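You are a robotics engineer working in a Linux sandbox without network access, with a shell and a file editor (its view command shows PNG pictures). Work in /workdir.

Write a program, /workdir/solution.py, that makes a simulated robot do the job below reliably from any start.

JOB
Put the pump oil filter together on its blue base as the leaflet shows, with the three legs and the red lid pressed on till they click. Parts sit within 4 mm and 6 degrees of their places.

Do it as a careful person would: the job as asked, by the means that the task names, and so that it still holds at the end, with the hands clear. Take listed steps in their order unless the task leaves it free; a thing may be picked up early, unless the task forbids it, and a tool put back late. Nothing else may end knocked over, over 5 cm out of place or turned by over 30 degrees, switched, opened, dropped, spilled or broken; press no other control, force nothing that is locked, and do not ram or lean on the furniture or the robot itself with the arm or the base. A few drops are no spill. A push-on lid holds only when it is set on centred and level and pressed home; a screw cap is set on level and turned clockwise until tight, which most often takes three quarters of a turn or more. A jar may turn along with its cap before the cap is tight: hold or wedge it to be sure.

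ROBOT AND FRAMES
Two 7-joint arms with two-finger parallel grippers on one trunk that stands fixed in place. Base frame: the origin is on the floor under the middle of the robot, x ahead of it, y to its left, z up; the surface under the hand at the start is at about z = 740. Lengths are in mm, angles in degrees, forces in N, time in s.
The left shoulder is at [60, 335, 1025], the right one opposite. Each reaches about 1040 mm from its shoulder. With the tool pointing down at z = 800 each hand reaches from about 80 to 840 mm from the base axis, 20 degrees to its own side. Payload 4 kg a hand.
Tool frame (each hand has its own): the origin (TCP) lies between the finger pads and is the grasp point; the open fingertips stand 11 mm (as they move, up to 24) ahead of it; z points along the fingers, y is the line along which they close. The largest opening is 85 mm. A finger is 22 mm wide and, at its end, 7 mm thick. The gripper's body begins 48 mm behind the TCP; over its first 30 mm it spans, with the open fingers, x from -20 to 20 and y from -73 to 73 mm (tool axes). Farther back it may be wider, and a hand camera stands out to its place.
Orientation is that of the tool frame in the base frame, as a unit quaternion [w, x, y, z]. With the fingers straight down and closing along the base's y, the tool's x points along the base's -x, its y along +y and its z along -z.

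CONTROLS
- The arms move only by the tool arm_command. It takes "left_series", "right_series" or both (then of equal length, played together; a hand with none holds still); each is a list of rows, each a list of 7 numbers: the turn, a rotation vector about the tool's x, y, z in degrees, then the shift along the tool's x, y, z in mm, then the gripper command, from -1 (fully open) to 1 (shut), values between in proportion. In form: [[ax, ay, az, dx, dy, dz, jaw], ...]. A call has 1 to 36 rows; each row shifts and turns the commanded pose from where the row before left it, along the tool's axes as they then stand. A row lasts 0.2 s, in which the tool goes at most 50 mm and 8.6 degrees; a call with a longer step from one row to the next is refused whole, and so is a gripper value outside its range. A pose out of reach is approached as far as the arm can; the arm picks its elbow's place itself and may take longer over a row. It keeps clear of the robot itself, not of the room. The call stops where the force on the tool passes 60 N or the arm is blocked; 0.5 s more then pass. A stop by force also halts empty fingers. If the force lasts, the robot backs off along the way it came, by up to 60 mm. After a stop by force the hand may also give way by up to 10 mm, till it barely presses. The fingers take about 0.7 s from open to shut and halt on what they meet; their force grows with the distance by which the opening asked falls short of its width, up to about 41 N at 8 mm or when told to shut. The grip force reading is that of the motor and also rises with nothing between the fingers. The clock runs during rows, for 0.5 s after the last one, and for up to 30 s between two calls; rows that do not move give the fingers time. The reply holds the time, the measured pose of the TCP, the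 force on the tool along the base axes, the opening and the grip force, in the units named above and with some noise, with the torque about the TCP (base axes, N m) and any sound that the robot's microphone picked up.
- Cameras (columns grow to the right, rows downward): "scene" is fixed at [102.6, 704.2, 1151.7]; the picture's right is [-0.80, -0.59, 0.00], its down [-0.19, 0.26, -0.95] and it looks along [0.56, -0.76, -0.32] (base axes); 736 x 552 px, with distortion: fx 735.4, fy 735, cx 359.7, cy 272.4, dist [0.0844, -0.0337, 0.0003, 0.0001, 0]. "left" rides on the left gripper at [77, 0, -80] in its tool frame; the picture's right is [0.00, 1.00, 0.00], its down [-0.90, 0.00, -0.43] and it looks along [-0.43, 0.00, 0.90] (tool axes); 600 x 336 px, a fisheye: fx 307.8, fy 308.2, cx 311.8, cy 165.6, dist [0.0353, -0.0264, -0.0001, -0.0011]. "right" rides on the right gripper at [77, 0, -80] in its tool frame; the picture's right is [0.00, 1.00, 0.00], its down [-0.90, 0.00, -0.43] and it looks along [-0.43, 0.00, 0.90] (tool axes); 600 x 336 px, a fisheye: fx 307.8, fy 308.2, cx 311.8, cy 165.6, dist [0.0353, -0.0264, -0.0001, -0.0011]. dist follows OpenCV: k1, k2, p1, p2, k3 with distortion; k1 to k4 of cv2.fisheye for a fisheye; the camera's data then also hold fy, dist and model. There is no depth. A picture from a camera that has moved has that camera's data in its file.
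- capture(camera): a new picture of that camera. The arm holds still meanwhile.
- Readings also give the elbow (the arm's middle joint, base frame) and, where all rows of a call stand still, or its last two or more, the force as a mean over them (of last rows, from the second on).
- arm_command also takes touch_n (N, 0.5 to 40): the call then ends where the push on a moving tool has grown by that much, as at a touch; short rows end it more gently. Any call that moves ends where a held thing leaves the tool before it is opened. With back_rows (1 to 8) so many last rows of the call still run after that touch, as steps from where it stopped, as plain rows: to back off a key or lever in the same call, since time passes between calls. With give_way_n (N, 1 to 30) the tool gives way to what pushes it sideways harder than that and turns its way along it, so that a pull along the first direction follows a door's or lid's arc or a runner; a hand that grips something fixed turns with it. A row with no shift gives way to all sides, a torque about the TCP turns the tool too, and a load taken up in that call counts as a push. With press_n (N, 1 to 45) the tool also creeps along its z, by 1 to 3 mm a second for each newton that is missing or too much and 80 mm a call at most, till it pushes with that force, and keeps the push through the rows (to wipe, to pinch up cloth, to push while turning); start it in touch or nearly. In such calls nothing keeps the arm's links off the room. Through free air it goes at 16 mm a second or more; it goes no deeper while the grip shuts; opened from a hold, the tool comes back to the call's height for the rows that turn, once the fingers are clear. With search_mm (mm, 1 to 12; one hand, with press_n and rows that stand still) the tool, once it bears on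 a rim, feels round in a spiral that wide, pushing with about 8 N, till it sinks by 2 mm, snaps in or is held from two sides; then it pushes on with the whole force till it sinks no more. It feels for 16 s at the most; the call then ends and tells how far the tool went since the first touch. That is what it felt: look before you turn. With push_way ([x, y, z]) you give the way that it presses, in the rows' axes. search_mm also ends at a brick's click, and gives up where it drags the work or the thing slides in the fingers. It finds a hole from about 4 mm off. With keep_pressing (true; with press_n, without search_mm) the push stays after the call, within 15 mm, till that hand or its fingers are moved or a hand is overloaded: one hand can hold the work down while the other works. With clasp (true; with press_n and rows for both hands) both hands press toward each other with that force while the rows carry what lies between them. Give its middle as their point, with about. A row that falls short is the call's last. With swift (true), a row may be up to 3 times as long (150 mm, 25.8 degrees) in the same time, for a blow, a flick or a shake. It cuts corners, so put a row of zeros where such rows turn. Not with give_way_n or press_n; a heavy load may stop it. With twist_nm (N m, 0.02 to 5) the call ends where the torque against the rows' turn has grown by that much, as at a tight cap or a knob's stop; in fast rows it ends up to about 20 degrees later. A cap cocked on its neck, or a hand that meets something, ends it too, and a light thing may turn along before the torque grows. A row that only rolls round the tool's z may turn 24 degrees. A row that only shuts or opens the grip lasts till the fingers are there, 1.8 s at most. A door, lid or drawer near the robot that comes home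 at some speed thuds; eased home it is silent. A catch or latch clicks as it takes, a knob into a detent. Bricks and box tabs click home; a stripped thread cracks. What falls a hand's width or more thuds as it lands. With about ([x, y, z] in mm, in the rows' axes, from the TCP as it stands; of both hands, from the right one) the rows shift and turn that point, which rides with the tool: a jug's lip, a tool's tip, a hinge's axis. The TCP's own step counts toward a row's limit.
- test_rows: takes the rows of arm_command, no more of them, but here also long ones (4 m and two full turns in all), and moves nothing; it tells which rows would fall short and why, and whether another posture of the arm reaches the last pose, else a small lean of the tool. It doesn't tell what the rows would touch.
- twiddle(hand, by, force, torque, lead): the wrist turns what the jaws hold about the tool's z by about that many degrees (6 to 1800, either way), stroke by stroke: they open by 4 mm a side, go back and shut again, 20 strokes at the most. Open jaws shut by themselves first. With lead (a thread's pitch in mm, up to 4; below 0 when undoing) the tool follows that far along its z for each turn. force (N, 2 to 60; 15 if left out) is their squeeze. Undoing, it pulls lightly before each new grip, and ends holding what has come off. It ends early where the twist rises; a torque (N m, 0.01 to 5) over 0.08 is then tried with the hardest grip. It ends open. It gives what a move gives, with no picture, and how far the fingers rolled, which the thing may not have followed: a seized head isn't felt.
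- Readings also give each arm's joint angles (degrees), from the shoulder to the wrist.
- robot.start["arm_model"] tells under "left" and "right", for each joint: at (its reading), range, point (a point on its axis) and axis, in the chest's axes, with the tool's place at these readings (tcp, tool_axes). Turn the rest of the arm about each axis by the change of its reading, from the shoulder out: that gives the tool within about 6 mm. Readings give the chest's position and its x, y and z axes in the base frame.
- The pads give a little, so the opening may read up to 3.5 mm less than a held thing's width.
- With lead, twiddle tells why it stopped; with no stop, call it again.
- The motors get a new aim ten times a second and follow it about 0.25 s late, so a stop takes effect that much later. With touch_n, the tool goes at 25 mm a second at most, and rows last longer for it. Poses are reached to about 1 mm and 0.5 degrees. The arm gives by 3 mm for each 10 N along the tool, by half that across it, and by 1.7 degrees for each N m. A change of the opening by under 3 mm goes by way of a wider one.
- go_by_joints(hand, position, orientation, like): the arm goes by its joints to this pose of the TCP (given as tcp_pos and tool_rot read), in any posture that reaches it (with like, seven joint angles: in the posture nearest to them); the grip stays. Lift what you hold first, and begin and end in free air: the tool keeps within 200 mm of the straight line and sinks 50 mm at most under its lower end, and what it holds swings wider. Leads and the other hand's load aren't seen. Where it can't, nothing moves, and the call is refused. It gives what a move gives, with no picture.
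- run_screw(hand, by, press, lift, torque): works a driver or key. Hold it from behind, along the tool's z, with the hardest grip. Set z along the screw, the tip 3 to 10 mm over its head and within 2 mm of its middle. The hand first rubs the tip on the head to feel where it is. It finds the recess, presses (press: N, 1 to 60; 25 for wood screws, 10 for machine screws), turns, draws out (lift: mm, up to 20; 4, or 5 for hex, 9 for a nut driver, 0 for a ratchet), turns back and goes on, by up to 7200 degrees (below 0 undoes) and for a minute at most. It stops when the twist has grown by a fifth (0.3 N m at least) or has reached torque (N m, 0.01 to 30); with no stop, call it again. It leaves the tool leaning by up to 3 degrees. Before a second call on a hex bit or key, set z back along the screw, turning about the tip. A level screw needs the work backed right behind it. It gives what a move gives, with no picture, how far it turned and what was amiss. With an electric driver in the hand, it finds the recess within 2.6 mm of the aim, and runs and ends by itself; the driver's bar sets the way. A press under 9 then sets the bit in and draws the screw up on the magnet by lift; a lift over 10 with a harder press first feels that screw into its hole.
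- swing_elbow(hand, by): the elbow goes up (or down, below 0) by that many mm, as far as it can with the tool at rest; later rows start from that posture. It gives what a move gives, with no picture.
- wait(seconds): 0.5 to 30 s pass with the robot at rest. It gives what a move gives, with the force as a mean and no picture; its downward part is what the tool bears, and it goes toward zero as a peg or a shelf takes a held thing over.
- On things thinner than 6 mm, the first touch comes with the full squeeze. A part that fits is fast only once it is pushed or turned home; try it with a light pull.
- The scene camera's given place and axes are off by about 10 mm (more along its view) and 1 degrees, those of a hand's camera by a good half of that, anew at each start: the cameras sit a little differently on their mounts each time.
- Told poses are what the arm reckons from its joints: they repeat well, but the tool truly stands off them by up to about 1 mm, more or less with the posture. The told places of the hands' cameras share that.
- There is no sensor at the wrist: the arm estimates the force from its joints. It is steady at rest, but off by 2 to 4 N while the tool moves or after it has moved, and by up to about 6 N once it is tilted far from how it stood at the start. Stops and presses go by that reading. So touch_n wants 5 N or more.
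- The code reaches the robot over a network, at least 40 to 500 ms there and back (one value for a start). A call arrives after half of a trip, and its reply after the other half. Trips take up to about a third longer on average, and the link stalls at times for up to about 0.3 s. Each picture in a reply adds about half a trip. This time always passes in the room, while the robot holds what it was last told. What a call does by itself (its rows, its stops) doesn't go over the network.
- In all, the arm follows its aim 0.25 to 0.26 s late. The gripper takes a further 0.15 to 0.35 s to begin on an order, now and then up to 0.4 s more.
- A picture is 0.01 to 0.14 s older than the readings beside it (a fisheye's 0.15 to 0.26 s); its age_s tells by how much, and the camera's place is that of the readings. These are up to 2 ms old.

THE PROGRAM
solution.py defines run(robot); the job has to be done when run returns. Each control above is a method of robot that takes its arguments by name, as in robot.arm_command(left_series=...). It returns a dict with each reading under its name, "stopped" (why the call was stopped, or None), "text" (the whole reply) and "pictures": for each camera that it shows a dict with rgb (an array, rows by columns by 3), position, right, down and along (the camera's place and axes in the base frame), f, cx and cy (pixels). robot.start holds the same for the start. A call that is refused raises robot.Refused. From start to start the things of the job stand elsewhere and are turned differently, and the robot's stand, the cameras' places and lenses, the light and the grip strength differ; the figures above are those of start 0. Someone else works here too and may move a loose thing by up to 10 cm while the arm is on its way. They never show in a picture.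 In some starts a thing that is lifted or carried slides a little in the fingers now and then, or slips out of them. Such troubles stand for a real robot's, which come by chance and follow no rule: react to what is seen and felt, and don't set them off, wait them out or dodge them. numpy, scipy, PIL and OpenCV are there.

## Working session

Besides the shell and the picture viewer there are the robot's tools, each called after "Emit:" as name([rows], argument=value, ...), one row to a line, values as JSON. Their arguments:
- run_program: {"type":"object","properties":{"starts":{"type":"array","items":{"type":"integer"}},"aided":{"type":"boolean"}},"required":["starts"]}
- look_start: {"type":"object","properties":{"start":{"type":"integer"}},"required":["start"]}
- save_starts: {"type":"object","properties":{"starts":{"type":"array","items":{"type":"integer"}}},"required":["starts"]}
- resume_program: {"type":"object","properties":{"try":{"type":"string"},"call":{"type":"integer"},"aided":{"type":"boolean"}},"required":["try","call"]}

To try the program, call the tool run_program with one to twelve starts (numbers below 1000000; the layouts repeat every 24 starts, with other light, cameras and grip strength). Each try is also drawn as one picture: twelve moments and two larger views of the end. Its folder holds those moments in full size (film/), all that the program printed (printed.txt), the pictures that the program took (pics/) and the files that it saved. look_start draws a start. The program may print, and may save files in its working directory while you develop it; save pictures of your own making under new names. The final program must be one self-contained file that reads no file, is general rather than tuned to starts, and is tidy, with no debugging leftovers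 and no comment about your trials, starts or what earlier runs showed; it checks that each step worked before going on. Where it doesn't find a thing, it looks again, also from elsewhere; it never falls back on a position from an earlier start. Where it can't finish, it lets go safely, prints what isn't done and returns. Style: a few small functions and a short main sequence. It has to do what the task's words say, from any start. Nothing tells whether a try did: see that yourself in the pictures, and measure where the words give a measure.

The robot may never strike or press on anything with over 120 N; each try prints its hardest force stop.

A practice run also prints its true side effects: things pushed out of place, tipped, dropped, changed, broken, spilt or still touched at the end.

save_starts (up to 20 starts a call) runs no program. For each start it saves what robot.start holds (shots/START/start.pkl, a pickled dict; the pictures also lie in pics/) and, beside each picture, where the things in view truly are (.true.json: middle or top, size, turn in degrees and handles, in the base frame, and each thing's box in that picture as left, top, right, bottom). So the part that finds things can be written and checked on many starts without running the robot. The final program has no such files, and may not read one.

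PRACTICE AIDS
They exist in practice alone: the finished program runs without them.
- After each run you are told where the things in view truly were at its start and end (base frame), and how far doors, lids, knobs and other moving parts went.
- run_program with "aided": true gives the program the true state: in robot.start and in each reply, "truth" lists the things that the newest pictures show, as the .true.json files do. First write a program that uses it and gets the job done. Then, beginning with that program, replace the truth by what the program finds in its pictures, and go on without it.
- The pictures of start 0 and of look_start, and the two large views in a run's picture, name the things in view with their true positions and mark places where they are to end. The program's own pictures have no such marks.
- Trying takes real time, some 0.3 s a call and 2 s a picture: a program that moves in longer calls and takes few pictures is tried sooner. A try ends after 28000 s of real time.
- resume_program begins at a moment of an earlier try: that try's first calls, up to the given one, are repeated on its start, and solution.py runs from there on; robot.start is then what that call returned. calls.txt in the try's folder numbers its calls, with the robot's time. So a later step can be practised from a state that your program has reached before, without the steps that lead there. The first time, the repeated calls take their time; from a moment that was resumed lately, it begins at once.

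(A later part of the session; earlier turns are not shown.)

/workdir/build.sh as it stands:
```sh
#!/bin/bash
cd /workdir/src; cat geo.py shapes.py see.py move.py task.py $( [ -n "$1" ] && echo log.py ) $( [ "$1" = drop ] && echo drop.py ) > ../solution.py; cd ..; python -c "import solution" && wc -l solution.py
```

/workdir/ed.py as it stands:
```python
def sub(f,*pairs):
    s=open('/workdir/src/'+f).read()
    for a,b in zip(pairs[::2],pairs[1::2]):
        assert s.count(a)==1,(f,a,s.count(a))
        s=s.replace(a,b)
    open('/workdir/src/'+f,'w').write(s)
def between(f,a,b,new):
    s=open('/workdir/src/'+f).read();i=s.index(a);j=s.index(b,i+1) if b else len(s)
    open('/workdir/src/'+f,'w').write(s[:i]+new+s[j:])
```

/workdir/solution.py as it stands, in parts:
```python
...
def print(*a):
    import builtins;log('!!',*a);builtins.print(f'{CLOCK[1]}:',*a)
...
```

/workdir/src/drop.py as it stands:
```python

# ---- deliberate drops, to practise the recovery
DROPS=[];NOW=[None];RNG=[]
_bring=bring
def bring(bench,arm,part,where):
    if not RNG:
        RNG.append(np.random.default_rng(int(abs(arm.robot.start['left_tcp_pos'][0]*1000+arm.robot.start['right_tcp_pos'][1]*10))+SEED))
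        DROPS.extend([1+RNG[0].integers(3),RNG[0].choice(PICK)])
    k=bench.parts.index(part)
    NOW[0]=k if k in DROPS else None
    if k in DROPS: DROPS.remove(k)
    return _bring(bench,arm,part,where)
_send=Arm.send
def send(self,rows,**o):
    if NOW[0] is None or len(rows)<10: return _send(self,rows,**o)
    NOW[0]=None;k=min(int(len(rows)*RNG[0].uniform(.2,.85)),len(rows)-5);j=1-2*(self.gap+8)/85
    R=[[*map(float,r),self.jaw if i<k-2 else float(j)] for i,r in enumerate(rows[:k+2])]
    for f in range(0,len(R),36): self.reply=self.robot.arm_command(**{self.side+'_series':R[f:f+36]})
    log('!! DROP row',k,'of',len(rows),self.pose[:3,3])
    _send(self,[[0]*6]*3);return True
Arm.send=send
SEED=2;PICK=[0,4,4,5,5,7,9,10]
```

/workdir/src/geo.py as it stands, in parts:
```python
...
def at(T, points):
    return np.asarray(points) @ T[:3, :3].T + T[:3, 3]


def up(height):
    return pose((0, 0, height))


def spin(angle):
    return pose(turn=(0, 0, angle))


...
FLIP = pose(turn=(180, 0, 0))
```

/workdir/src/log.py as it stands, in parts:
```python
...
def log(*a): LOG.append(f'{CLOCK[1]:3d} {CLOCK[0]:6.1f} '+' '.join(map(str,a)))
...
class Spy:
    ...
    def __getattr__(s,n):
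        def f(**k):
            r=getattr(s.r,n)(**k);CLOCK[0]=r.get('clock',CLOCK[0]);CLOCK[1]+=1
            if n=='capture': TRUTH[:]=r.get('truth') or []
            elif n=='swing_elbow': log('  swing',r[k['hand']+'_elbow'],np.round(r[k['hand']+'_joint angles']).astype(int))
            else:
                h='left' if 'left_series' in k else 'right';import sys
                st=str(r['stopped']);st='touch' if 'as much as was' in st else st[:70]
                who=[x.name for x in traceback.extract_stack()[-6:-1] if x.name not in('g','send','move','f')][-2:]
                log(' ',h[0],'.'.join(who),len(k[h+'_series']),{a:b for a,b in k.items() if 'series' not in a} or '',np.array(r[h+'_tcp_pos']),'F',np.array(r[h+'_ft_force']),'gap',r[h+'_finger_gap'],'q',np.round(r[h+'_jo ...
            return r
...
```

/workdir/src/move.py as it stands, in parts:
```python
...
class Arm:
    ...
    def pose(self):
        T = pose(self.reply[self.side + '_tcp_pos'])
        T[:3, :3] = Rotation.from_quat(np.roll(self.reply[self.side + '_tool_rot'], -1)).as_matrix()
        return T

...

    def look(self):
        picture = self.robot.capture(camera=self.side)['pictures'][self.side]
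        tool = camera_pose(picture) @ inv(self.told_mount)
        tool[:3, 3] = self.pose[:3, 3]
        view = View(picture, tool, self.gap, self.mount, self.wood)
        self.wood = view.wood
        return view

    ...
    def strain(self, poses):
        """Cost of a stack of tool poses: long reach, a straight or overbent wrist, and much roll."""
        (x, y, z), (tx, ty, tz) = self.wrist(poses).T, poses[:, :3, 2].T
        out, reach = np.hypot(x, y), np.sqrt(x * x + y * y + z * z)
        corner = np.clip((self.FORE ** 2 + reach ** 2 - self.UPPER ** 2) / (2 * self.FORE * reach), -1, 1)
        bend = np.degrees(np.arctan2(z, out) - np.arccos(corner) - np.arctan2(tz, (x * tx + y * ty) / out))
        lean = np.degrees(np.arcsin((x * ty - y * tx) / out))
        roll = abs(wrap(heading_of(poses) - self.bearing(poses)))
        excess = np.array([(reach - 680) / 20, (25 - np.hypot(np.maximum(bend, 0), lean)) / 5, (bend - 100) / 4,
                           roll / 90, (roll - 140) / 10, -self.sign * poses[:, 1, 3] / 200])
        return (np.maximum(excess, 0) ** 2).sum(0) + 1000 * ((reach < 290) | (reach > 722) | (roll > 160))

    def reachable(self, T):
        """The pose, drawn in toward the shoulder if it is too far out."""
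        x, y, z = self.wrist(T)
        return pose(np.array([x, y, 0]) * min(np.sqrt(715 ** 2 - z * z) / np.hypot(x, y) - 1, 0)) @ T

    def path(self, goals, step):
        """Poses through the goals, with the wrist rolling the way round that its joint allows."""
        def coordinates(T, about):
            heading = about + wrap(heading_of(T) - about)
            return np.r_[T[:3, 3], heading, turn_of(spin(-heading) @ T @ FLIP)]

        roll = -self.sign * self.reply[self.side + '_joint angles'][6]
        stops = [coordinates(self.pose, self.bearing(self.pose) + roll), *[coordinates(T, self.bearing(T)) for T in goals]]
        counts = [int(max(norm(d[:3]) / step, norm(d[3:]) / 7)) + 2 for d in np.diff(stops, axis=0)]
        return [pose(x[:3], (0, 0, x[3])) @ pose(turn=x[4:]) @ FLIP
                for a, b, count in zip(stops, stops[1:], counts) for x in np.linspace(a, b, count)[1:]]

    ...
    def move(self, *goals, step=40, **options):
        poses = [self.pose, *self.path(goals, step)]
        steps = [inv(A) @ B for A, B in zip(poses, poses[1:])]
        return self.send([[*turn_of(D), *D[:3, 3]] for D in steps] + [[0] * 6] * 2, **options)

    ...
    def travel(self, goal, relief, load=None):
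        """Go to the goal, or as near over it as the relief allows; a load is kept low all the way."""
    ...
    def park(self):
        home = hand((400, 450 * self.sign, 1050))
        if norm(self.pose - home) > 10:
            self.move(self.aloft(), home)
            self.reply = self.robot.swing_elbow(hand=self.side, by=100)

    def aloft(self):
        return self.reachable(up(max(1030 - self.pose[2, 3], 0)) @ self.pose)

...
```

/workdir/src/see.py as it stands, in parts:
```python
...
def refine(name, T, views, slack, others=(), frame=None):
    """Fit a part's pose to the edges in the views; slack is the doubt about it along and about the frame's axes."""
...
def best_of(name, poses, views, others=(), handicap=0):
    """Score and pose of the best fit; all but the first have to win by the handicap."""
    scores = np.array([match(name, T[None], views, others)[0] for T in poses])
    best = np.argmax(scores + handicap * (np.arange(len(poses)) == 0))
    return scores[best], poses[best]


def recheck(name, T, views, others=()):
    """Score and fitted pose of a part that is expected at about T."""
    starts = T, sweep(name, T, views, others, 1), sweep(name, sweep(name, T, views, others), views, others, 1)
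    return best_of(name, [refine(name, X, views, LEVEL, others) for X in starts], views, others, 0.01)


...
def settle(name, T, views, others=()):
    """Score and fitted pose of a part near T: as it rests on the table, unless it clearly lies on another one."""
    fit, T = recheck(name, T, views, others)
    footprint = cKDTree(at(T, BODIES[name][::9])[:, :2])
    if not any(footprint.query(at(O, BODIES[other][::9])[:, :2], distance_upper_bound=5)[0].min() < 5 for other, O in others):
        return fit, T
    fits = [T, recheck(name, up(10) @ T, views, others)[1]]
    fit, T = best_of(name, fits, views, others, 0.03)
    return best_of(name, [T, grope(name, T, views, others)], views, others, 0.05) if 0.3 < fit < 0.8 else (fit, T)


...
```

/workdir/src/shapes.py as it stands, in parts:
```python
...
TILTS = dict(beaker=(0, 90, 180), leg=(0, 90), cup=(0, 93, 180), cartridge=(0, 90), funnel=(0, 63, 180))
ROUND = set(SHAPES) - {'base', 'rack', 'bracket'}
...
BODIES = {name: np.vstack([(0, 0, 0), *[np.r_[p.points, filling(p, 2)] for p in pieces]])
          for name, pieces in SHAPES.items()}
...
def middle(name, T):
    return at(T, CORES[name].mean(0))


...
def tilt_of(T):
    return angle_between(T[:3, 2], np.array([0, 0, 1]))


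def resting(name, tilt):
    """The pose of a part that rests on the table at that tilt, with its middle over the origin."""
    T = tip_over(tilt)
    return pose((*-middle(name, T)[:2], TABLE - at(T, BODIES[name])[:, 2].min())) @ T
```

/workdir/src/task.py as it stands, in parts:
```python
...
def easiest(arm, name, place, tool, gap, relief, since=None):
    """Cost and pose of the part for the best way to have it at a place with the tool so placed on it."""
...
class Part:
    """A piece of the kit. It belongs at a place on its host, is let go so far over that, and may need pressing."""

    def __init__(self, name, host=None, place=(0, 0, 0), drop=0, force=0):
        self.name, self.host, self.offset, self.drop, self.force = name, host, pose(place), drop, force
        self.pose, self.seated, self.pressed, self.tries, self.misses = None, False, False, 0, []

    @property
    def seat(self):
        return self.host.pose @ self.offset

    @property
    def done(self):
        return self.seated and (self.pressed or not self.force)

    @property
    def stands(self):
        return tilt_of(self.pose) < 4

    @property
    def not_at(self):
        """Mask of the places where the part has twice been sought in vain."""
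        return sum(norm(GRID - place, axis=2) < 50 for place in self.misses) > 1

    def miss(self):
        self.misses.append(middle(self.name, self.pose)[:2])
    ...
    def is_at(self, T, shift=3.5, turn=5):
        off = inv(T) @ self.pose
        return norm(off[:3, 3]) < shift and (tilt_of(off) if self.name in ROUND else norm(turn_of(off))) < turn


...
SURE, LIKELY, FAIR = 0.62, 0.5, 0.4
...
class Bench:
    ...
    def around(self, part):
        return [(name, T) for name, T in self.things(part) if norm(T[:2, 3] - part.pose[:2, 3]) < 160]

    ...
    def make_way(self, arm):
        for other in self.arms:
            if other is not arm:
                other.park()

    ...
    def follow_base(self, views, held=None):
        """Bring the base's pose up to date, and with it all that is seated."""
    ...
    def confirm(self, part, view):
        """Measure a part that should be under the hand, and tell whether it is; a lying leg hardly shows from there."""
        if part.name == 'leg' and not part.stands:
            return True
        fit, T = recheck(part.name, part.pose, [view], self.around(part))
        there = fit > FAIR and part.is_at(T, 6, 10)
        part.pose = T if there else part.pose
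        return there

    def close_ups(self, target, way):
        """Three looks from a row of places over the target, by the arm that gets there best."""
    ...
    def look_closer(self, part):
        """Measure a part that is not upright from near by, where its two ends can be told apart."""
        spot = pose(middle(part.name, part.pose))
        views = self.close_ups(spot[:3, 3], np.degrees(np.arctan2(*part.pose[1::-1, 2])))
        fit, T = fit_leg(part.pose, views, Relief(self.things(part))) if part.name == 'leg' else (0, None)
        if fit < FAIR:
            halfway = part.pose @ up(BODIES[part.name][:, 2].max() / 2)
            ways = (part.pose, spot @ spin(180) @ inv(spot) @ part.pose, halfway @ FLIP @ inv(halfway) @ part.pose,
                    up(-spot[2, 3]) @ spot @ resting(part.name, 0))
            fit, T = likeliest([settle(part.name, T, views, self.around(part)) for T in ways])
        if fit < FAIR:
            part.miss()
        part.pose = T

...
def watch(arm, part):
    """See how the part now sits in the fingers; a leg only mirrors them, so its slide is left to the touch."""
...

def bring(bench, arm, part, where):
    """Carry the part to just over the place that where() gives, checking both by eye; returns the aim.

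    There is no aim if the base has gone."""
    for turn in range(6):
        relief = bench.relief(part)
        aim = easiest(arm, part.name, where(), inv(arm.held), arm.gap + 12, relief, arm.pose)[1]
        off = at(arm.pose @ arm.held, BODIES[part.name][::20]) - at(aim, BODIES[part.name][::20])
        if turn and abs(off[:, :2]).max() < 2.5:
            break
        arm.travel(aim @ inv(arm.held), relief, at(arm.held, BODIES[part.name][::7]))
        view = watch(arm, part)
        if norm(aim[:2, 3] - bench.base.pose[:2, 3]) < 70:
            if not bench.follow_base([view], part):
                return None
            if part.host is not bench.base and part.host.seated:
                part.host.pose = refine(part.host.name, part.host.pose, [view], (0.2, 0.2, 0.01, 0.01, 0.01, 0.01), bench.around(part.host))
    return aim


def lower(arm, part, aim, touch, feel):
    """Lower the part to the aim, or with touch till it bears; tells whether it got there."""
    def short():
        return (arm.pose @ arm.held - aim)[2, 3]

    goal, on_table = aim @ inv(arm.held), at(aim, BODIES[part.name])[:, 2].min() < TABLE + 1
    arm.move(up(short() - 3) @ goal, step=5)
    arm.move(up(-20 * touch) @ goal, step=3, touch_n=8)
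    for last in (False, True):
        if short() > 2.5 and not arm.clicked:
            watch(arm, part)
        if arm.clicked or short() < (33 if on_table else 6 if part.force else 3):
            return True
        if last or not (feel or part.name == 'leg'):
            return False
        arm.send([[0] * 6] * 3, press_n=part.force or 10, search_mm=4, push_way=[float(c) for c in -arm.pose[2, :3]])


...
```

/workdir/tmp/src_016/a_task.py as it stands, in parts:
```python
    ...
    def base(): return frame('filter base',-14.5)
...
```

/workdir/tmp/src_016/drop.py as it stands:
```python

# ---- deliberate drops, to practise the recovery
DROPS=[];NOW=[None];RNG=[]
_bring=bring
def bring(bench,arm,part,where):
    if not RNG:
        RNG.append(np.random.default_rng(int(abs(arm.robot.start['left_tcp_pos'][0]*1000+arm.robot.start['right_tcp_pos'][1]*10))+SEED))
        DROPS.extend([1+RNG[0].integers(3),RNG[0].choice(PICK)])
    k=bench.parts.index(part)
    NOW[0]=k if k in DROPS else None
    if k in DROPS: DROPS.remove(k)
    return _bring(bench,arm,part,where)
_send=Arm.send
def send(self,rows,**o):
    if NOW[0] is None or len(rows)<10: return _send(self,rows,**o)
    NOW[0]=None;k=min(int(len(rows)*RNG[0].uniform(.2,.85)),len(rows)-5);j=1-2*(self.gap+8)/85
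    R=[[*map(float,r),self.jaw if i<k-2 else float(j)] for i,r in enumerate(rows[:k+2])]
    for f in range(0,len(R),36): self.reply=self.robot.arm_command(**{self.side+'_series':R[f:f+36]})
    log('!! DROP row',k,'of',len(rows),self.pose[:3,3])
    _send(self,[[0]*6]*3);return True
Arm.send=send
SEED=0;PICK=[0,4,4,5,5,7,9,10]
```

```bash
cd /workdir && cat > e.py <<'EOF'
from ed import *
sub('move.py','''(bend - 100) / 4,
                           roll / 90,''','''-bend / 6,
                           (bend - 100) / 4, roll / 90,''',
'''    def look(self):
''','''    @property
    def joints(self):
        return self.reply[self.side + '_joint angles']

    @property
    def twisted(self):
        """Whether the wrist has flipped over, which leaves it little room to roll."""
        return self.joints[5] < 0 or abs(self.joints[4]) > 100

    def look(self):
''',
'''        roll = -self.sign * self.reply[self.side + '_joint angles'][6]
''','''        roll = -self.sign * self.joints[6]
''',
'''        if norm(self.pose - home) > 10:
            self.move(self.aloft(), home)
''','''        if norm(self.pose - home) > 10 or self.twisted:
            self.move(self.aloft(), home)
            if self.twisted:
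                self.reply = self.robot.go_by_joints(hand=self.side, position=home[:3, 3].tolist(), orientation=[0, 1, 0, 0],
                                                     like=[-35, 9, -20, 97, 3, 75, 16])
''')
sub('task.py','''            if other is not arm:
''','''            if other is not arm or other.twisted:
''',
'''        there = fit > FAIR and part.is_at(T, 6, 10)
''','''        if fit < SURE and not part.stands:
            return fit > 0.25
        there = fit > FAIR and part.is_at(T, 6, 10)
''',
'''        spot = pose(middle(part.name, part.pose))
        views = self.close_ups(spot[:3, 3], np.degrees(np.arctan2(*part.pose[1::-1, 2])))
''','''        spot, way = middle(part.name, part.pose), np.degrees(np.arctan2(*part.pose[1::-1, 2]))
        views = self.close_ups(spot, way)
''',
'''            ways = (part.pose, spot @ spin(180) @ inv(spot) @ part.pose, halfway @ FLIP @ inv(halfway) @ part.pose,
                    up(-spot[2, 3]) @ spot @ resting(part.name, 0))
''','''            ways = [part.pose, halfway @ FLIP @ inv(halfway) @ part.pose]
            ways += [pose((*spot[:2], 0), (0, 0, way + turn)) @ resting(part.name, tilt)
                     for tilt in TILTS.get(part.name, (0,))[:2] for turn in ((0, 180) if tilt else (0,))]
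''')
between('task.py','def bring(','def lower(','''def bring(bench, arm, part, where):
    """Carry the part to just over the place that where() gives, checking both by eye; returns the aim.

    There is no aim if the base has gone or the arm doesn't get there."""
    hidden = False
    for turn in range(7):
        relief = bench.relief(part)
        aim = easiest(arm, part.name, where(), inv(arm.held), arm.gap + 12, relief, arm.pose)[1]
        off = at(arm.pose @ arm.held, BODIES[part.name][::20]) - at(aim, BODIES[part.name][::20])
        if turn and abs(off[:, :2]).max() < 2 + turn / 2:
            return aim
        arm.travel(aim @ inv(arm.held), relief, at(arm.held, BODIES[part.name][::7]))
        view = watch(arm, part)
        if norm(aim[:2, 3] - bench.base.pose[:2, 3]) < 70 and not hidden:
            hidden = not bench.follow_base([view], part)
            if hidden:
                arm.move(arm.reachable(up(20) @ arm.pose @ pose((0, 70, 0))), step=20)
                view = watch(arm, part)
                if not bench.follow_base([view], part):
                    return None
            if part.host is not bench.base and part.host.seated:
                host = part.host
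                host.pose = refine(host.name, host.pose, [view], (0.2, 0.2, 0.01, 0.01, 0.01, 0.01), bench.around(host))
    return None


''')
sub('task.py','''    for last in (False, True):
''','''    if norm((arm.pose - goal)[:2, 3]) > 8:
        return False
    for last in (False, True):
''')
sub('see.py','''    fit, T = recheck(name, T, views, others)
    footprint =''','''    fit, T = recheck(name, T, views, others)
    if 0.25 < fit < 0.7 and (name not in ROUND or tilt_of(T) % 170 > 10):
        centre = pose(middle(name, T))
        turned = [recheck(name, centre @ spin(a) @ inv(centre) @ T, views, others)[1] for a in (-15, 15)]
        fit, T = best_of(name, [T, *turned], views, others)
    footprint =''')
EOF
python e.py && cat t23.py && cat close.py | head -40
```

```text
from close import *
ims=[]
for i in map(int,sys.argv[1:]):
    c=K[i];V=mk(c);n=c['name'];T=c['T']
    t0=time.time();print(i,n,'start',err(n,T,c['t']))
    for f,X in fit_leg(T,V,Relief(c['others'])): print(f'    {f:.3f}',err(n,X,c['t']))
from dev import *
K=pickle.load(open('tmp/close.pkl','rb'))
def mk(c): return [View(s['pic'],s['tool'],s['gap'],c['mounts'][s['hand']],s['wood']) for s in c['shots']]
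def err(n,T,t):
    P=at(T,BODIES[n]);c=at(T,(0,0,61)) if n=='leg' else (P.min(0)+P.max(0))/2
    return f"{c-t['centre']} t{tilt_of(T):3.0f}/{t['tilt']} dir {np.degrees(np.arctan2(T[1,2],T[0,2])):.0f}"
def crop(v,n,T,w=200,h=110):
    x,y=v.pixels(middle(n,T)[None])[0].astype(int);im=draw(v,[(n,T)],1)
    return np.pad(im,((300,300),(300,300),(0,0)))[y+300-h:y+300+h,x+300-w:x+300+w]
if __name__=='__main__':
    ims=[]
    for i in map(int,sys.argv[1:]):
        c=K[i];V=mk(c)
        for v in V:
            x,y=v.pixels(np.array([c['t']['centre']]))[0].astype(int)
            ims.append(np.pad(v.picture['rgb'],((300,300),(300,300),(0,0)))[y+300-90:y+300+90,x+300-150:x+300+150])
    sheet([cv2.resize(i,None,fx=1.3,fy=1.3,interpolation=cv2.INTER_CUBIC) for i in ims],'tmp/a.png',3)
```

```bash
cd /workdir && sed -n 165,173p runs/018_start34/calls.txt | cut -c1-120; cd src; cat geo.py shapes.py see.py move.py > ../solution.py; cat >> ../solution.py <<'EOF'

def run(robot):
    a = Arm.__new__(Arm); a.robot, a.side, a.reply, a.sign, a.jaw, a.clicked = robot, 'left', robot.start, 1, -1.0, False
    a.shoulder = np.array([60, 335, 1025.])
    print(a.pose[:3, 3], a.joints, a.twisted)
    g = robot.go_by_joints
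    class R:
        def __getattr__(s, n):
            def f(**k):
                r = getattr(robot, n)(**k); print(n, r['clock'], r['left_tcp_pos'], r['left_joint angles'], r['stopped'], r['text'][:200] if n == 'go_by_joints' else ''); return r
            return f
    a.robot = R()
    a.park()
    print(a.pose[:3, 3], a.joints, a.twisted)
EOF
```

```text
165 478.5 s arm_command
166 481.1 s arm_command
167 483.4 s arm_command
168 483.9 s capture
169 485.9 s arm_command
170 488.1 s arm_command
171 491.3 s arm_command
172 491.8 s capture
173 494.4 s arm_command
```

Emit:
resume_program(try="018_start34", call=170)

```text
start 34: the program ran to its end; ended at 505 s after 3 calls; force stops 0; side effects: none; picture: runs/019_start34/film.png
truly, at the start (base frame, mm): filter base middle [647.0, 21.0, 753.0], turned -91.0 degrees; catch beaker middle [545.0, 427.0, 779.0], turned -180.0 degrees; cup bracket middle [593.0, 217.0, 744.0], turned 151.0 degrees; filter cup middle [714.0, -130.0, 783.0], turned -44.0 degrees; brass strainer middle [531.0, -324.0, 745.0], turned 102.0 degrees; paper cartridge middle [550.0, -103.0, 766.0], turned 169.0 degrees; spreader disc middle [440.0, -8.0, 745.0], turned 28.0 degrees; oil funnel middle [598.0, 233.0, 761.0], turned 139.0 degrees; stand leg middle [731.0, 330.0, 813.0], turned 90.0 degrees; stand leg middle [731.0, 285.0, 813.0], turned 90.0 degrees; stand leg middle [731.0, 240.0, 813.0], turned 90.0 degrees; filter lid middle [524.0, 89.0, 754.0], turned 89.0 degrees; tall rotor middle [576.0, -400.0, 752.0], turned -90.0 degrees; short rotor middle [676.0, -400.0, 748.0], turned -90.0 degrees; tall stator middle [526.0, -500.0, 752.0], turned -90.0 degrees
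truly, at the end (base frame, mm): filter base middle [648.0, 21.0, 753.0], turned -91.0 degrees; catch beaker middle [634.0, 21.0, 790.0], turned 178.0 degrees; cup bracket middle [591.0, 206.0, 744.0], turned 161.0 degrees; filter cup middle [714.0, -130.0, 783.0], turned -44.0 degrees; brass strainer middle [531.0, -324.0, 745.0], turned 102.0 degrees; paper cartridge middle [550.0, -103.0, 766.0], turned 169.0 degrees; spreader disc middle [440.0, -8.0, 745.0], turned 28.0 degrees; oil funnel middle [730.0, 180.0, 781.0], turned 103.0 degrees; stand leg middle [607.0, 77.0, 812.0], turned 44.0 degrees; stand leg middle [695.0, 20.0, 812.0], turned 42.0 degrees; stand leg middle [606.0, -35.0, 812.0], turned 87.0 degrees; filter lid middle [524.0, 89.0, 754.0], turned 89.0 degrees; tall stator middle [526.0, -500.0, 752.0], turned -90.0 degrees; tall rotor middle [576.0, -400.0, 752.0], turned -90.0 degrees; short stator middle [626.0, -500.0, 748.0], turned -90.0 degrees; end cover middle [521.0, -660.0, 749.0], turned -90.0 degrees
[573.7 232.9 938.7] [40.7, 42.4, 56.2, 81.0, 144.3, -75.4, -126.1] True
arm_command 491.5 [399.6, 449.4, 1050.6] [41.6, 17.3, 79.6, 98.9, 162.9, -78.5, -138.9] None 
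go_by_joints 503.3 [400.0, 449.7, 1050.2] [-33.4, 8.5, -16.0, 96.9, 2.4, 75.0, 17.2] None clock: 503.3
left_tcp_pos: [400.0, 449.7, 1050.2]
left_tool_rot: [0.001, 1.0, -0.002, 0.0]
left_ft_force: [1.2, -0.1, -1.9]
left_ft_torque: [0.02, 0.28, -0.05]
left_finger_gap: 85.1
left_gripper_force
swing_elbow 504.6 [400.1, 449.6, 1050.1] [-33.4, 8.6, -16.0, 96.9, 2.4, 75.0, 17.2] None 
[ 400.1  449.6 1050.1] [-33.4, 8.6, -16.0, 96.9, 2.4, 75.0, 17.2] False
```

```bash
cd /workdir && sed -i 's/SEED=2/SEED=3/' src/drop.py && python - <<'EOF'
import re
s=open('src/log.py').read()
s=s.replace("elif n=='swing_elbow': log('  swing',","elif n in('swing_elbow','go_by_joints'): log('  swing',n,")
open('src/log.py','w').write(s)
EOF
./build.sh drop
```

```text
1300 solution.py
```

Emit:
run_program(starts=[42,43,44,45,46,47,48,49], aided=true)

```text
start 42: the program ran to its end; ended at 1040 s after 495 calls; force stops 0; side effects: none; picture: runs/020_start42/film.png
truly, at the start (base frame, mm): filter base middle [643.0, -12.0, 753.0], turned -109.0 degrees; catch beaker middle [468.0, 274.0, 779.0], turned -55.0 degrees; cup bracket middle [403.0, 117.0, 744.0], turned 147.0 degrees; filter cup middle [451.0, -38.0, 783.0], turned -95.0 degrees; brass strainer middle [600.0, -357.0, 745.0], turned 124.0 degrees; paper cartridge middle [627.0, -237.0, 766.0], turned 82.0 degrees; spreader disc middle [728.0, -224.0, 745.0], turned -143.0 degrees; oil funnel middle [440.0, 187.0, 757.0], turned 148.0 degrees; stand leg middle [731.0, 280.0, 813.0], turned 90.0 degrees; stand leg middle [731.0, 235.0, 813.0], turned 90.0 degrees; stand leg middle [731.0, 190.0, 813.0], turned 90.0 degrees; filter lid middle [474.0, -222.0, 754.0], turned 9.0 degrees; tall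 rotor middle [576.0, -450.0, 752.0], turned -90.0 degrees; short rotor middle [676.0, -450.0, 748.0], turned -90.0 degrees; tall stator middle [526.0, -550.0, 752.0], turned -90.0 degrees; short stator middle [626.0, -550.0, 748.0], turned -90.0 degrees
truly, at the end (base frame, mm): filter base middle [643.0, -12.0, 753.0], turned -109.0 degrees; catch beaker middle [629.0, -7.0, 790.0], turned -57.0 degrees; cup bracket middle [646.0, -12.0, 861.0], turned -109.0 degrees; filter cup middle [630.0, -7.0, 886.0], turned -88.0 degrees; paper cartridge middle [631.0, -6.0, 883.0], turned 83.0 degrees; spreader disc middle [631.0, -7.0, 914.0], turned -132.0 degrees; oil funnel middle [630.0, -7.0, 957.0], turned 81.0 degrees; stand leg middle [622.0, 54.0, 812.0], turned 130.0 degrees; stand leg middle [687.0, -27.0, 812.0], turned -82.0 degrees; stand leg middle [586.0, -52.0, 812.0], turned 85.0 degrees; filter lid middle [630.0, -7.0, 934.0], turned 3.0 degrees; tall stator middle [526.0, -550.0, 752.0], turned -90.0 degrees; tall rotor middle [576.0, -450.0, 752.0], turned -90.0 degrees; short stator middle [626.0, -550.0, 748.0], turned -90.0 degrees; short rotor middle [676.0, -450.0, 748.0], turned -90.0 degrees; end cover middle [521.0, -710.0, 749.0], turned -90.0 degrees
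73: the leg slipped out
133: the leg slipped out
192: the bracket slipped out
245: the strainer slipped out
320: there is no way to take the spreader
340: the spreader is not where it was
360: the spreader is not where it was
380: the spreader is not where it was
400: the spreader is not where it was
414: there is no way to take the spreader
430: there is no way to take the spreader
495: The filter is put together.

start 43: the program ran to its end; ended at 866 s after 331 calls; force stops 0; side effects: none; picture: runs/020_start43/film.png
truly, at the start (base frame, mm): filter base middle [679.0, -111.0, 753.0], turned -4.0 degrees; catch beaker middle [708.0, 263.0, 779.0], turned 7.0 degrees; cup bracket middle [483.0, 65.0, 744.0], turned 129.0 degrees; filter cup middle [503.0, -407.0, 783.0], turned 12.0 degrees; brass strainer middle [798.0, -408.0, 745.0], turned -26.0 degrees; paper cartridge middle [611.0, -249.0, 766.0], turned -100.0 degrees; spreader disc middle [450.0, -300.0, 745.0], turned 33.0 degrees; oil funnel middle [671.0, 170.0, 768.0], turned -115.0 degrees; stand leg middle [731.0, 180.0, 813.0], turned 90.0 degrees; stand leg middle [731.0, 135.0, 813.0], turned 90.0 degrees; stand leg middle [731.0, 90.0, 813.0], turned 90.0 degrees; filter lid middle [517.0, -150.0, 754.0], turned 50.0 degrees; tall rotor middle [576.0, -550.0, 752.0], turned -90.0 degrees; tall stator middle [526.0, -650.0, 752.0], turned -90.0 degrees; short rotor middle [676.0, -550.0, 748.0], turned -90.0 degrees; short stator middle [626.0, -650.0, 748.0], turned -90.0 degrees
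truly, at the end (base frame, mm): filter base middle [679.0, -111.0, 753.0], turned -4.0 degrees; catch beaker middle [679.0, -127.0, 790.0], turned -29.0 degrees; cup bracket middle [681.0, -108.0, 861.0], turned -4.0 degrees; filter cup middle [680.0, -125.0, 886.0], turned 12.0 degrees; brass strainer middle [681.0, -125.0, 852.0], turned -17.0 degrees; paper cartridge middle [680.0, -124.0, 883.0], turned -128.0 degrees; spreader disc middle [681.0, -125.0, 914.0], turned 28.0 degrees; oil funnel middle [681.0, -125.0, 957.0], turned -119.0 degrees; stand leg middle [621.0, -148.0, 812.0], turned 80.0 degrees; stand leg middle [683.0, -64.0, 812.0], turned 170.0 degrees; stand leg middle [732.0, -156.0, 812.0], turned 99.0 degrees; filter lid middle [680.0, -125.0, 934.0], turned 64.0 degrees; tall rotor middle [576.0, -550.0, 752.0], turned -90.0 degrees; tall stator middle [526.0, -650.0, 752.0], turned -90.0 degrees; short rotor middle [676.0, -550.0, 748.0], turned -90.0 degrees; short stator middle [626.0, -650.0, 748.0], turned -90.0 degrees
66: the leg slipped out
110: the leg slipped out
211: the bracket slipped out
331: The filter is put together.

start 44: the program ran to its end; ended at 664 s after 275 calls; force stops 0; side effects: none; picture: runs/020_start44/film.png
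truly, at the start (base frame, mm): filter base middle [626.0, 9.0, 753.0], turned -93.0 degrees; catch beaker middle [866.0, 184.0, 779.0], turned -101.0 degrees; cup bracket middle [446.0, 1.0, 744.0], turned -171.0 degrees; filter cup middle [459.0, -154.0, 783.0], turned -155.0 degrees; brass strainer middle [512.0, -368.0, 745.0], turned 72.0 degrees; paper cartridge middle [724.0, -211.0, 766.0], turned -98.0 degrees; spreader disc middle [615.0, -345.0, 745.0], turned -18.0 degrees; oil funnel middle [502.0, 135.0, 768.0], turned -11.0 degrees; stand leg middle [731.0, 180.0, 813.0], turned 90.0 degrees; stand leg middle [731.0, 135.0, 813.0], turned 90.0 degrees; stand leg middle [731.0, 90.0, 813.0], turned 90.0 degrees; filter lid middle [646.0, -227.0, 754.0], turned -84.0 degrees; tall rotor middle [576.0, -550.0, 752.0], turned -90.0 degrees; short rotor middle [676.0, -550.0, 748.0], turned -90.0 degrees; tall stator middle [526.0, -650.0, 752.0], turned -90.0 degrees; short stator middle [626.0, -650.0, 748.0], turned -90.0 degrees
truly, at the end (base frame, mm): filter base middle [626.0, 9.0, 753.0], turned -93.0 degrees; catch beaker middle [611.0, 9.0, 790.0], turned -104.0 degrees; cup bracket middle [630.0, 10.0, 861.0], turned -93.0 degrees; filter cup middle [612.0, 11.0, 886.0], turned -161.0 degrees; paper cartridge middle [614.0, 11.0, 883.0], turned -95.0 degrees; spreader disc middle [613.0, 11.0, 914.0], turned -17.0 degrees; oil funnel middle [613.0, 11.0, 957.0], turned -13.0 degrees; stand leg middle [588.0, 67.0, 812.0], turned 116.0 degrees; stand leg middle [673.0, 7.0, 812.0], turned 75.0 degrees; stand leg middle [582.0, -45.0, 812.0], turned 110.0 degrees; filter lid middle [612.0, 11.0, 934.0], turned -85.0 degrees; tall rotor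 middle [576.0, -550.0, 752.0], turned -90.0 degrees; tall stator middle [526.0, -650.0, 752.0], turned -90.0 degrees; short rotor middle [676.0, -550.0, 748.0], turned -90.0 degrees; short stator middle [626.0, -650.0, 748.0], turned -90.0 degrees
89: the leg slipped out
226: the lid slipped out
275: The filter is put together.

start 45: the program ran to its end; ended at 1186 s after 526 calls; force stops 0; side effects: none; picture: runs/020_start45/film.png
truly, at the start (base frame, mm): filter base middle [691.0, 40.0, 753.0], turned -90.0 degrees; catch beaker middle [735.0, 393.0, 779.0], turned 65.0 degrees; cup bracket middle [536.0, 244.0, 744.0], turned -11.0 degrees; filter cup middle [675.0, -260.0, 783.0], turned 102.0 degrees; brass strainer middle [445.0, 37.0, 745.0], turned 165.0 degrees; paper cartridge middle [502.0, -95.0, 766.0], turned -142.0 degrees; spreader disc middle [530.0, -270.0, 745.0], turned 8.0 degrees; oil funnel middle [574.0, -7.0, 768.0], turned 20.0 degrees; stand leg middle [781.0, 330.0, 813.0], turned 90.0 degrees; stand leg middle [781.0, 285.0, 813.0], turned 90.0 degrees; stand leg middle [781.0, 240.0, 813.0], turned 90.0 degrees; filter lid middle [683.0, -121.0, 754.0], turned 82.0 degrees; tall rotor middle [626.0, -400.0, 752.0], turned -90.0 degrees; tall stator middle [576.0, -500.0, 752.0], turned -90.0 degrees; short rotor middle [726.0, -400.0, 748.0], turned -90.0 degrees; short stator middle [676.0, -500.0, 748.0], turned -90.0 degrees
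truly, at the end (base frame, mm): filter base middle [691.0, 40.0, 753.0], turned -90.0 degrees; cup bracket middle [536.0, 244.0, 744.0], turned -11.0 degrees; filter cup middle [675.0, -260.0, 783.0], turned 102.0 degrees; brass strainer middle [445.0, 37.0, 745.0], turned 165.0 degrees; paper cartridge middle [502.0, -95.0, 766.0], turned -142.0 degrees; spreader disc middle [530.0, -270.0, 745.0], turned 8.0 degrees; oil funnel middle [574.0, -7.0, 768.0], turned 20.0 degrees; stand leg middle [781.0, 330.0, 813.0], turned 90.0 degrees; stand leg middle [781.0, 285.0, 813.0], turned 90.0 degrees; stand leg middle [781.0, 240.0, 813.0], turned 90.0 degrees; filter lid middle [683.0, -121.0, 754.0], turned 82.0 degrees; tall stator middle [576.0, -500.0, 752.0], turned -90.0 degrees; tall rotor middle [626.0, -400.0, 752.0], turned -90.0 degrees; end cover middle [571.0, -660.0, 749.0], turned -90.0 degrees; short stator middle [676.0, -500.0, 748.0], turned -90.0 degrees; short rotor middle [726.0, -400.0, 748.0], turned -90.0 degrees
44: the beaker slipped out
84: the beaker has to be looked for
124: the beaker has to be looked for
164: the beaker has to be looked for
204: the beaker has to be looked for
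244: the beaker has to be looked for
284: the beaker has to be looked for
324: the beaker has to be looked for
364: the beaker has to be looked for
404: the beaker has to be looked for
444: the beaker has to be looked for
484: the beaker has to be looked for
526: Not done: beaker, leg, leg, leg, bracket, cup, strainer, cartridge, spreader, lid, funnel

start 46: the program ran to its end; ended at 619 s after 282 calls; force stops 0; side effects: none; picture: runs/020_start46/film.png
truly, at the start (base frame, mm): filter base middle [487.0, -174.0, 753.0], turned -159.0 degrees; catch beaker middle [618.0, 346.0, 779.0], turned 147.0 degrees; cup bracket middle [638.0, 163.0, 744.0], turned 94.0 degrees; filter cup middle [705.0, -203.0, 783.0], turned -114.0 degrees; brass strainer middle [762.0, -348.0, 745.0], turned 152.0 degrees; paper cartridge middle [697.0, 11.0, 766.0], turned -74.0 degrees; spreader disc middle [604.0, 12.0, 745.0], turned -104.0 degrees; oil funnel middle [447.0, 21.0, 768.0], turned -47.0 degrees; stand leg middle [731.0, 280.0, 813.0], turned 90.0 degrees; stand leg middle [731.0, 235.0, 813.0], turned 90.0 degrees; stand leg middle [731.0, 190.0, 813.0], turned 90.0 degrees; filter lid middle [725.0, -99.0, 754.0], turned 27.0 degrees; tall rotor middle [576.0, -450.0, 752.0], turned -90.0 degrees
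truly, at the end (base frame, mm): filter base middle [487.0, -174.0, 753.0], turned -159.0 degrees; catch beaker middle [482.0, -161.0, 790.0], turned 142.0 degrees; cup bracket middle [488.0, -176.0, 861.0], turned -159.0 degrees; filter cup middle [482.0, -159.0, 886.0], turned -114.0 degrees; brass strainer middle [482.0, -158.0, 852.0], turned 146.0 degrees; paper cartridge middle [482.0, -158.0, 883.0], turned -87.0 degrees; spreader disc middle [482.0, -159.0, 914.0], turned -99.0 degrees; oil funnel middle [482.0, -159.0, 957.0], turned -57.0 degrees; stand leg middle [524.0, -116.0, 812.0], turned 62.0 degrees; stand leg middle [504.0, -218.0, 812.0], turned 96.0 degrees; stand leg middle [420.0, -156.0, 812.0], turned 83.0 degrees; filter lid middle [482.0, -159.0, 934.0], turned 39.0 degrees; tall stator middle [526.0, -550.0, 752.0], turned -90.0 degrees; tall rotor middle [576.0, -450.0, 752.0], turned -90.0 degrees; short stator middle [626.0, -550.0, 748.0], turned -90.0 degrees; short rotor middle [676.0, -450.0, 748.0], turned -90.0 degrees
60: the leg slipped out
133: the bracket slipped out
192: the strainer slipped out
282: The filter is put together.

start 47: the program ran to its end; ended at 754 s after 316 calls; force stops 0; side effects: none; picture: runs/020_start47/film.png
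truly, at the start (base frame, mm): filter base middle [673.0, -80.0, 753.0], turned -79.0 degrees; catch beaker middle [632.0, 137.0, 779.0], turned 93.0 degrees; cup bracket middle [380.0, 34.0, 744.0], turned 14.0 degrees; filter cup middle [518.0, -61.0, 783.0], turned -56.0 degrees; brass strainer middle [503.0, -265.0, 745.0], turned -167.0 degrees; paper cartridge middle [699.0, -317.0, 766.0], turned -143.0 degrees; spreader disc middle [709.0, -228.0, 745.0], turned -6.0 degrees; oil funnel middle [575.0, 286.0, 768.0], turned -60.0 degrees; stand leg middle [731.0, 230.0, 813.0], turned 90.0 degrees; stand leg middle [731.0, 185.0, 813.0], turned 90.0 degrees; stand leg middle [731.0, 140.0, 813.0], turned 90.0 degrees; filter lid middle [486.0, -388.0, 754.0], turned -73.0 degrees; tall rotor middle [576.0, -500.0, 752.0], turned -90.0 degrees; short rotor middle [676.0, -500.0, 748.0], turned -90.0 degrees
truly, at the end (base frame, mm): filter base middle [673.0, -80.0, 753.0], turned -79.0 degrees; catch beaker middle [659.0, -82.0, 790.0], turned 87.0 degrees; cup bracket middle [677.0, -79.0, 861.0], turned -79.0 degrees; filter cup middle [660.0, -82.0, 886.0], turned -55.0 degrees; brass strainer middle [659.0, -83.0, 852.0], turned -162.0 degrees; paper cartridge middle [659.0, -83.0, 883.0], turned -124.0 degrees; spreader disc middle [659.0, -81.0, 914.0], turned 2.0 degrees; oil funnel middle [659.0, -82.0, 957.0], turned -113.0 degrees; stand leg middle [623.0, -32.0, 812.0], turned 93.0 degrees; stand leg middle [719.0, -71.0, 812.0], turned 37.0 degrees; stand leg middle [643.0, -142.0, 812.0], turned 146.0 degrees; filter lid middle [660.0, -82.0, 934.0], turned -63.0 degrees; tall rotor middle [576.0, -500.0, 752.0], turned -90.0 degrees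; tall stator middle [526.0, -600.0, 752.0], turned -90.0 degrees; short stator middle [626.0, -600.0, 748.0], turned -90.0 degrees; short rotor middle [676.0, -500.0, 748.0], turned -90.0 degrees
40: the beaker is not between the fingers
81: the leg slipped out
194: the bracket slipped out
316: The filter is put together.

start 48: the program ran to its end; ended at 604 s after 279 calls; force stops 0; side effects: none; picture: runs/020_start48/film.png
truly, at the start (base frame, mm): filter base middle [632.0, -47.0, 753.0], turned -158.0 degrees; catch beaker middle [589.0, 201.0, 779.0], turned -76.0 degrees; cup bracket middle [427.0, -50.0, 744.0], turned 146.0 degrees; filter cup middle [736.0, -202.0, 783.0], turned 88.0 degrees; brass strainer middle [458.0, 179.0, 745.0], turned -114.0 degrees; paper cartridge middle [654.0, -189.0, 766.0], turned 92.0 degrees; spreader disc middle [411.0, -192.0, 745.0], turned -12.0 degrees; oil funnel middle [489.0, -70.0, 768.0], turned -11.0 degrees; stand leg middle [731.0, 280.0, 813.0], turned 90.0 degrees; stand leg middle [731.0, 235.0, 813.0], turned 90.0 degrees; stand leg middle [731.0, 190.0, 813.0], turned 90.0 degrees; filter lid middle [534.0, -244.0, 754.0], turned -176.0 degrees; tall rotor middle [576.0, -450.0, 752.0], turned -90.0 degrees; short rotor middle [676.0, -450.0, 748.0], turned -90.0 degrees; tall stator middle [526.0, -550.0, 752.0], turned -90.0 degrees; short stator middle [626.0, -550.0, 748.0], turned -90.0 degrees
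truly, at the end (base frame, mm): filter base middle [632.0, -47.0, 753.0], turned -159.0 degrees; catch beaker middle [627.0, -33.0, 790.0], turned -77.0 degrees; cup bracket middle [634.0, -50.0, 861.0], turned 21.0 degrees; filter cup middle [628.0, -34.0, 886.0], turned 85.0 degrees; brass strainer middle [628.0, -34.0, 852.0], turned -169.0 degrees; paper cartridge middle [629.0, -33.0, 883.0], turned 94.0 degrees; spreader disc middle [630.0, -35.0, 914.0], turned -7.0 degrees; oil funnel middle [629.0, -34.0, 957.0], turned 62.0 degrees; stand leg middle [670.0, 12.0, 812.0], turned 95.0 degrees; stand leg middle [650.0, -91.0, 812.0], turned 28.0 degrees; stand leg middle [565.0, -29.0, 812.0], turned 88.0 degrees; filter lid middle [628.0, -34.0, 934.0], turned -170.0 degrees; tall stator middle [526.0, -550.0, 752.0], turned -90.0 degrees; tall rotor middle [576.0, -450.0, 752.0], turned -90.0 degrees; short stator middle [626.0, -550.0, 748.0], turned -90.0 degrees; short rotor middle [676.0, -450.0, 748.0], turned -90.0 degrees
58: the leg slipped out
125: the funnel is not between the fingers
152: the bracket slipped out
279: The filter is put together.

start 49: the program ran to its end; ended at 726 s after 307 calls; force stops 0; side effects: none; picture: runs/020_start49/film.png
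truly, at the start (base frame, mm): filter base middle [629.0, -27.0, 753.0], turned -68.0 degrees; catch beaker middle [415.0, 213.0, 779.0], turned 2.0 degrees; cup bracket middle [559.0, 163.0, 744.0], turned 8.0 degrees; filter cup middle [661.0, -250.0, 783.0], turned 178.0 degrees; brass strainer middle [733.0, -348.0, 745.0], turned -47.0 degrees; paper cartridge middle [587.0, -162.0, 766.0], turned 3.0 degrees; spreader disc middle [487.0, -201.0, 745.0], turned -75.0 degrees; oil funnel middle [625.0, 349.0, 768.0], turned -149.0 degrees; stand leg middle [731.0, 280.0, 813.0], turned 90.0 degrees; stand leg middle [731.0, 235.0, 813.0], turned 90.0 degrees; stand leg middle [731.0, 190.0, 813.0], turned 90.0 degrees; filter lid middle [463.0, -73.0, 754.0], turned 95.0 degrees; tall rotor middle [576.0, -450.0, 752.0], turned -90.0 degrees; short rotor middle [676.0, -450.0, 748.0], turned -90.0 degrees; tall stator middle [526.0, -550.0, 752.0], turned -90.0 degrees
truly, at the end (base frame, mm): filter base middle [629.0, -27.0, 753.0], turned -68.0 degrees; catch beaker middle [615.0, -33.0, 790.0], turned -7.0 degrees; cup bracket middle [632.0, -25.0, 861.0], turned -68.0 degrees; filter cup middle [615.0, -32.0, 886.0], turned 173.0 degrees; brass strainer middle [615.0, -34.0, 852.0], turned -34.0 degrees; paper cartridge middle [614.0, -33.0, 883.0], turned -2.0 degrees; spreader disc middle [614.0, -33.0, 914.0], turned -76.0 degrees; oil funnel middle [614.0, -33.0, 957.0], turned -109.0 degrees; stand leg middle [570.0, 9.0, 812.0], turned 122.0 degrees; stand leg middle [673.0, -9.0, 812.0], turned 124.0 degrees; stand leg middle [613.0, -94.0, 812.0], turned 89.0 degrees; filter lid middle [615.0, -32.0, 934.0], turned 93.0 degrees; tall stator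 middle [526.0, -550.0, 752.0], turned -90.0 degrees; tall rotor middle [576.0, -450.0, 752.0], turned -90.0 degrees; short stator middle [626.0, -550.0, 748.0], turned -90.0 degrees; short rotor middle [676.0, -450.0, 748.0], turned -90.0 degrees
86: the leg slipped out
250: the funnel slipped out
307: The filter is put together.
```

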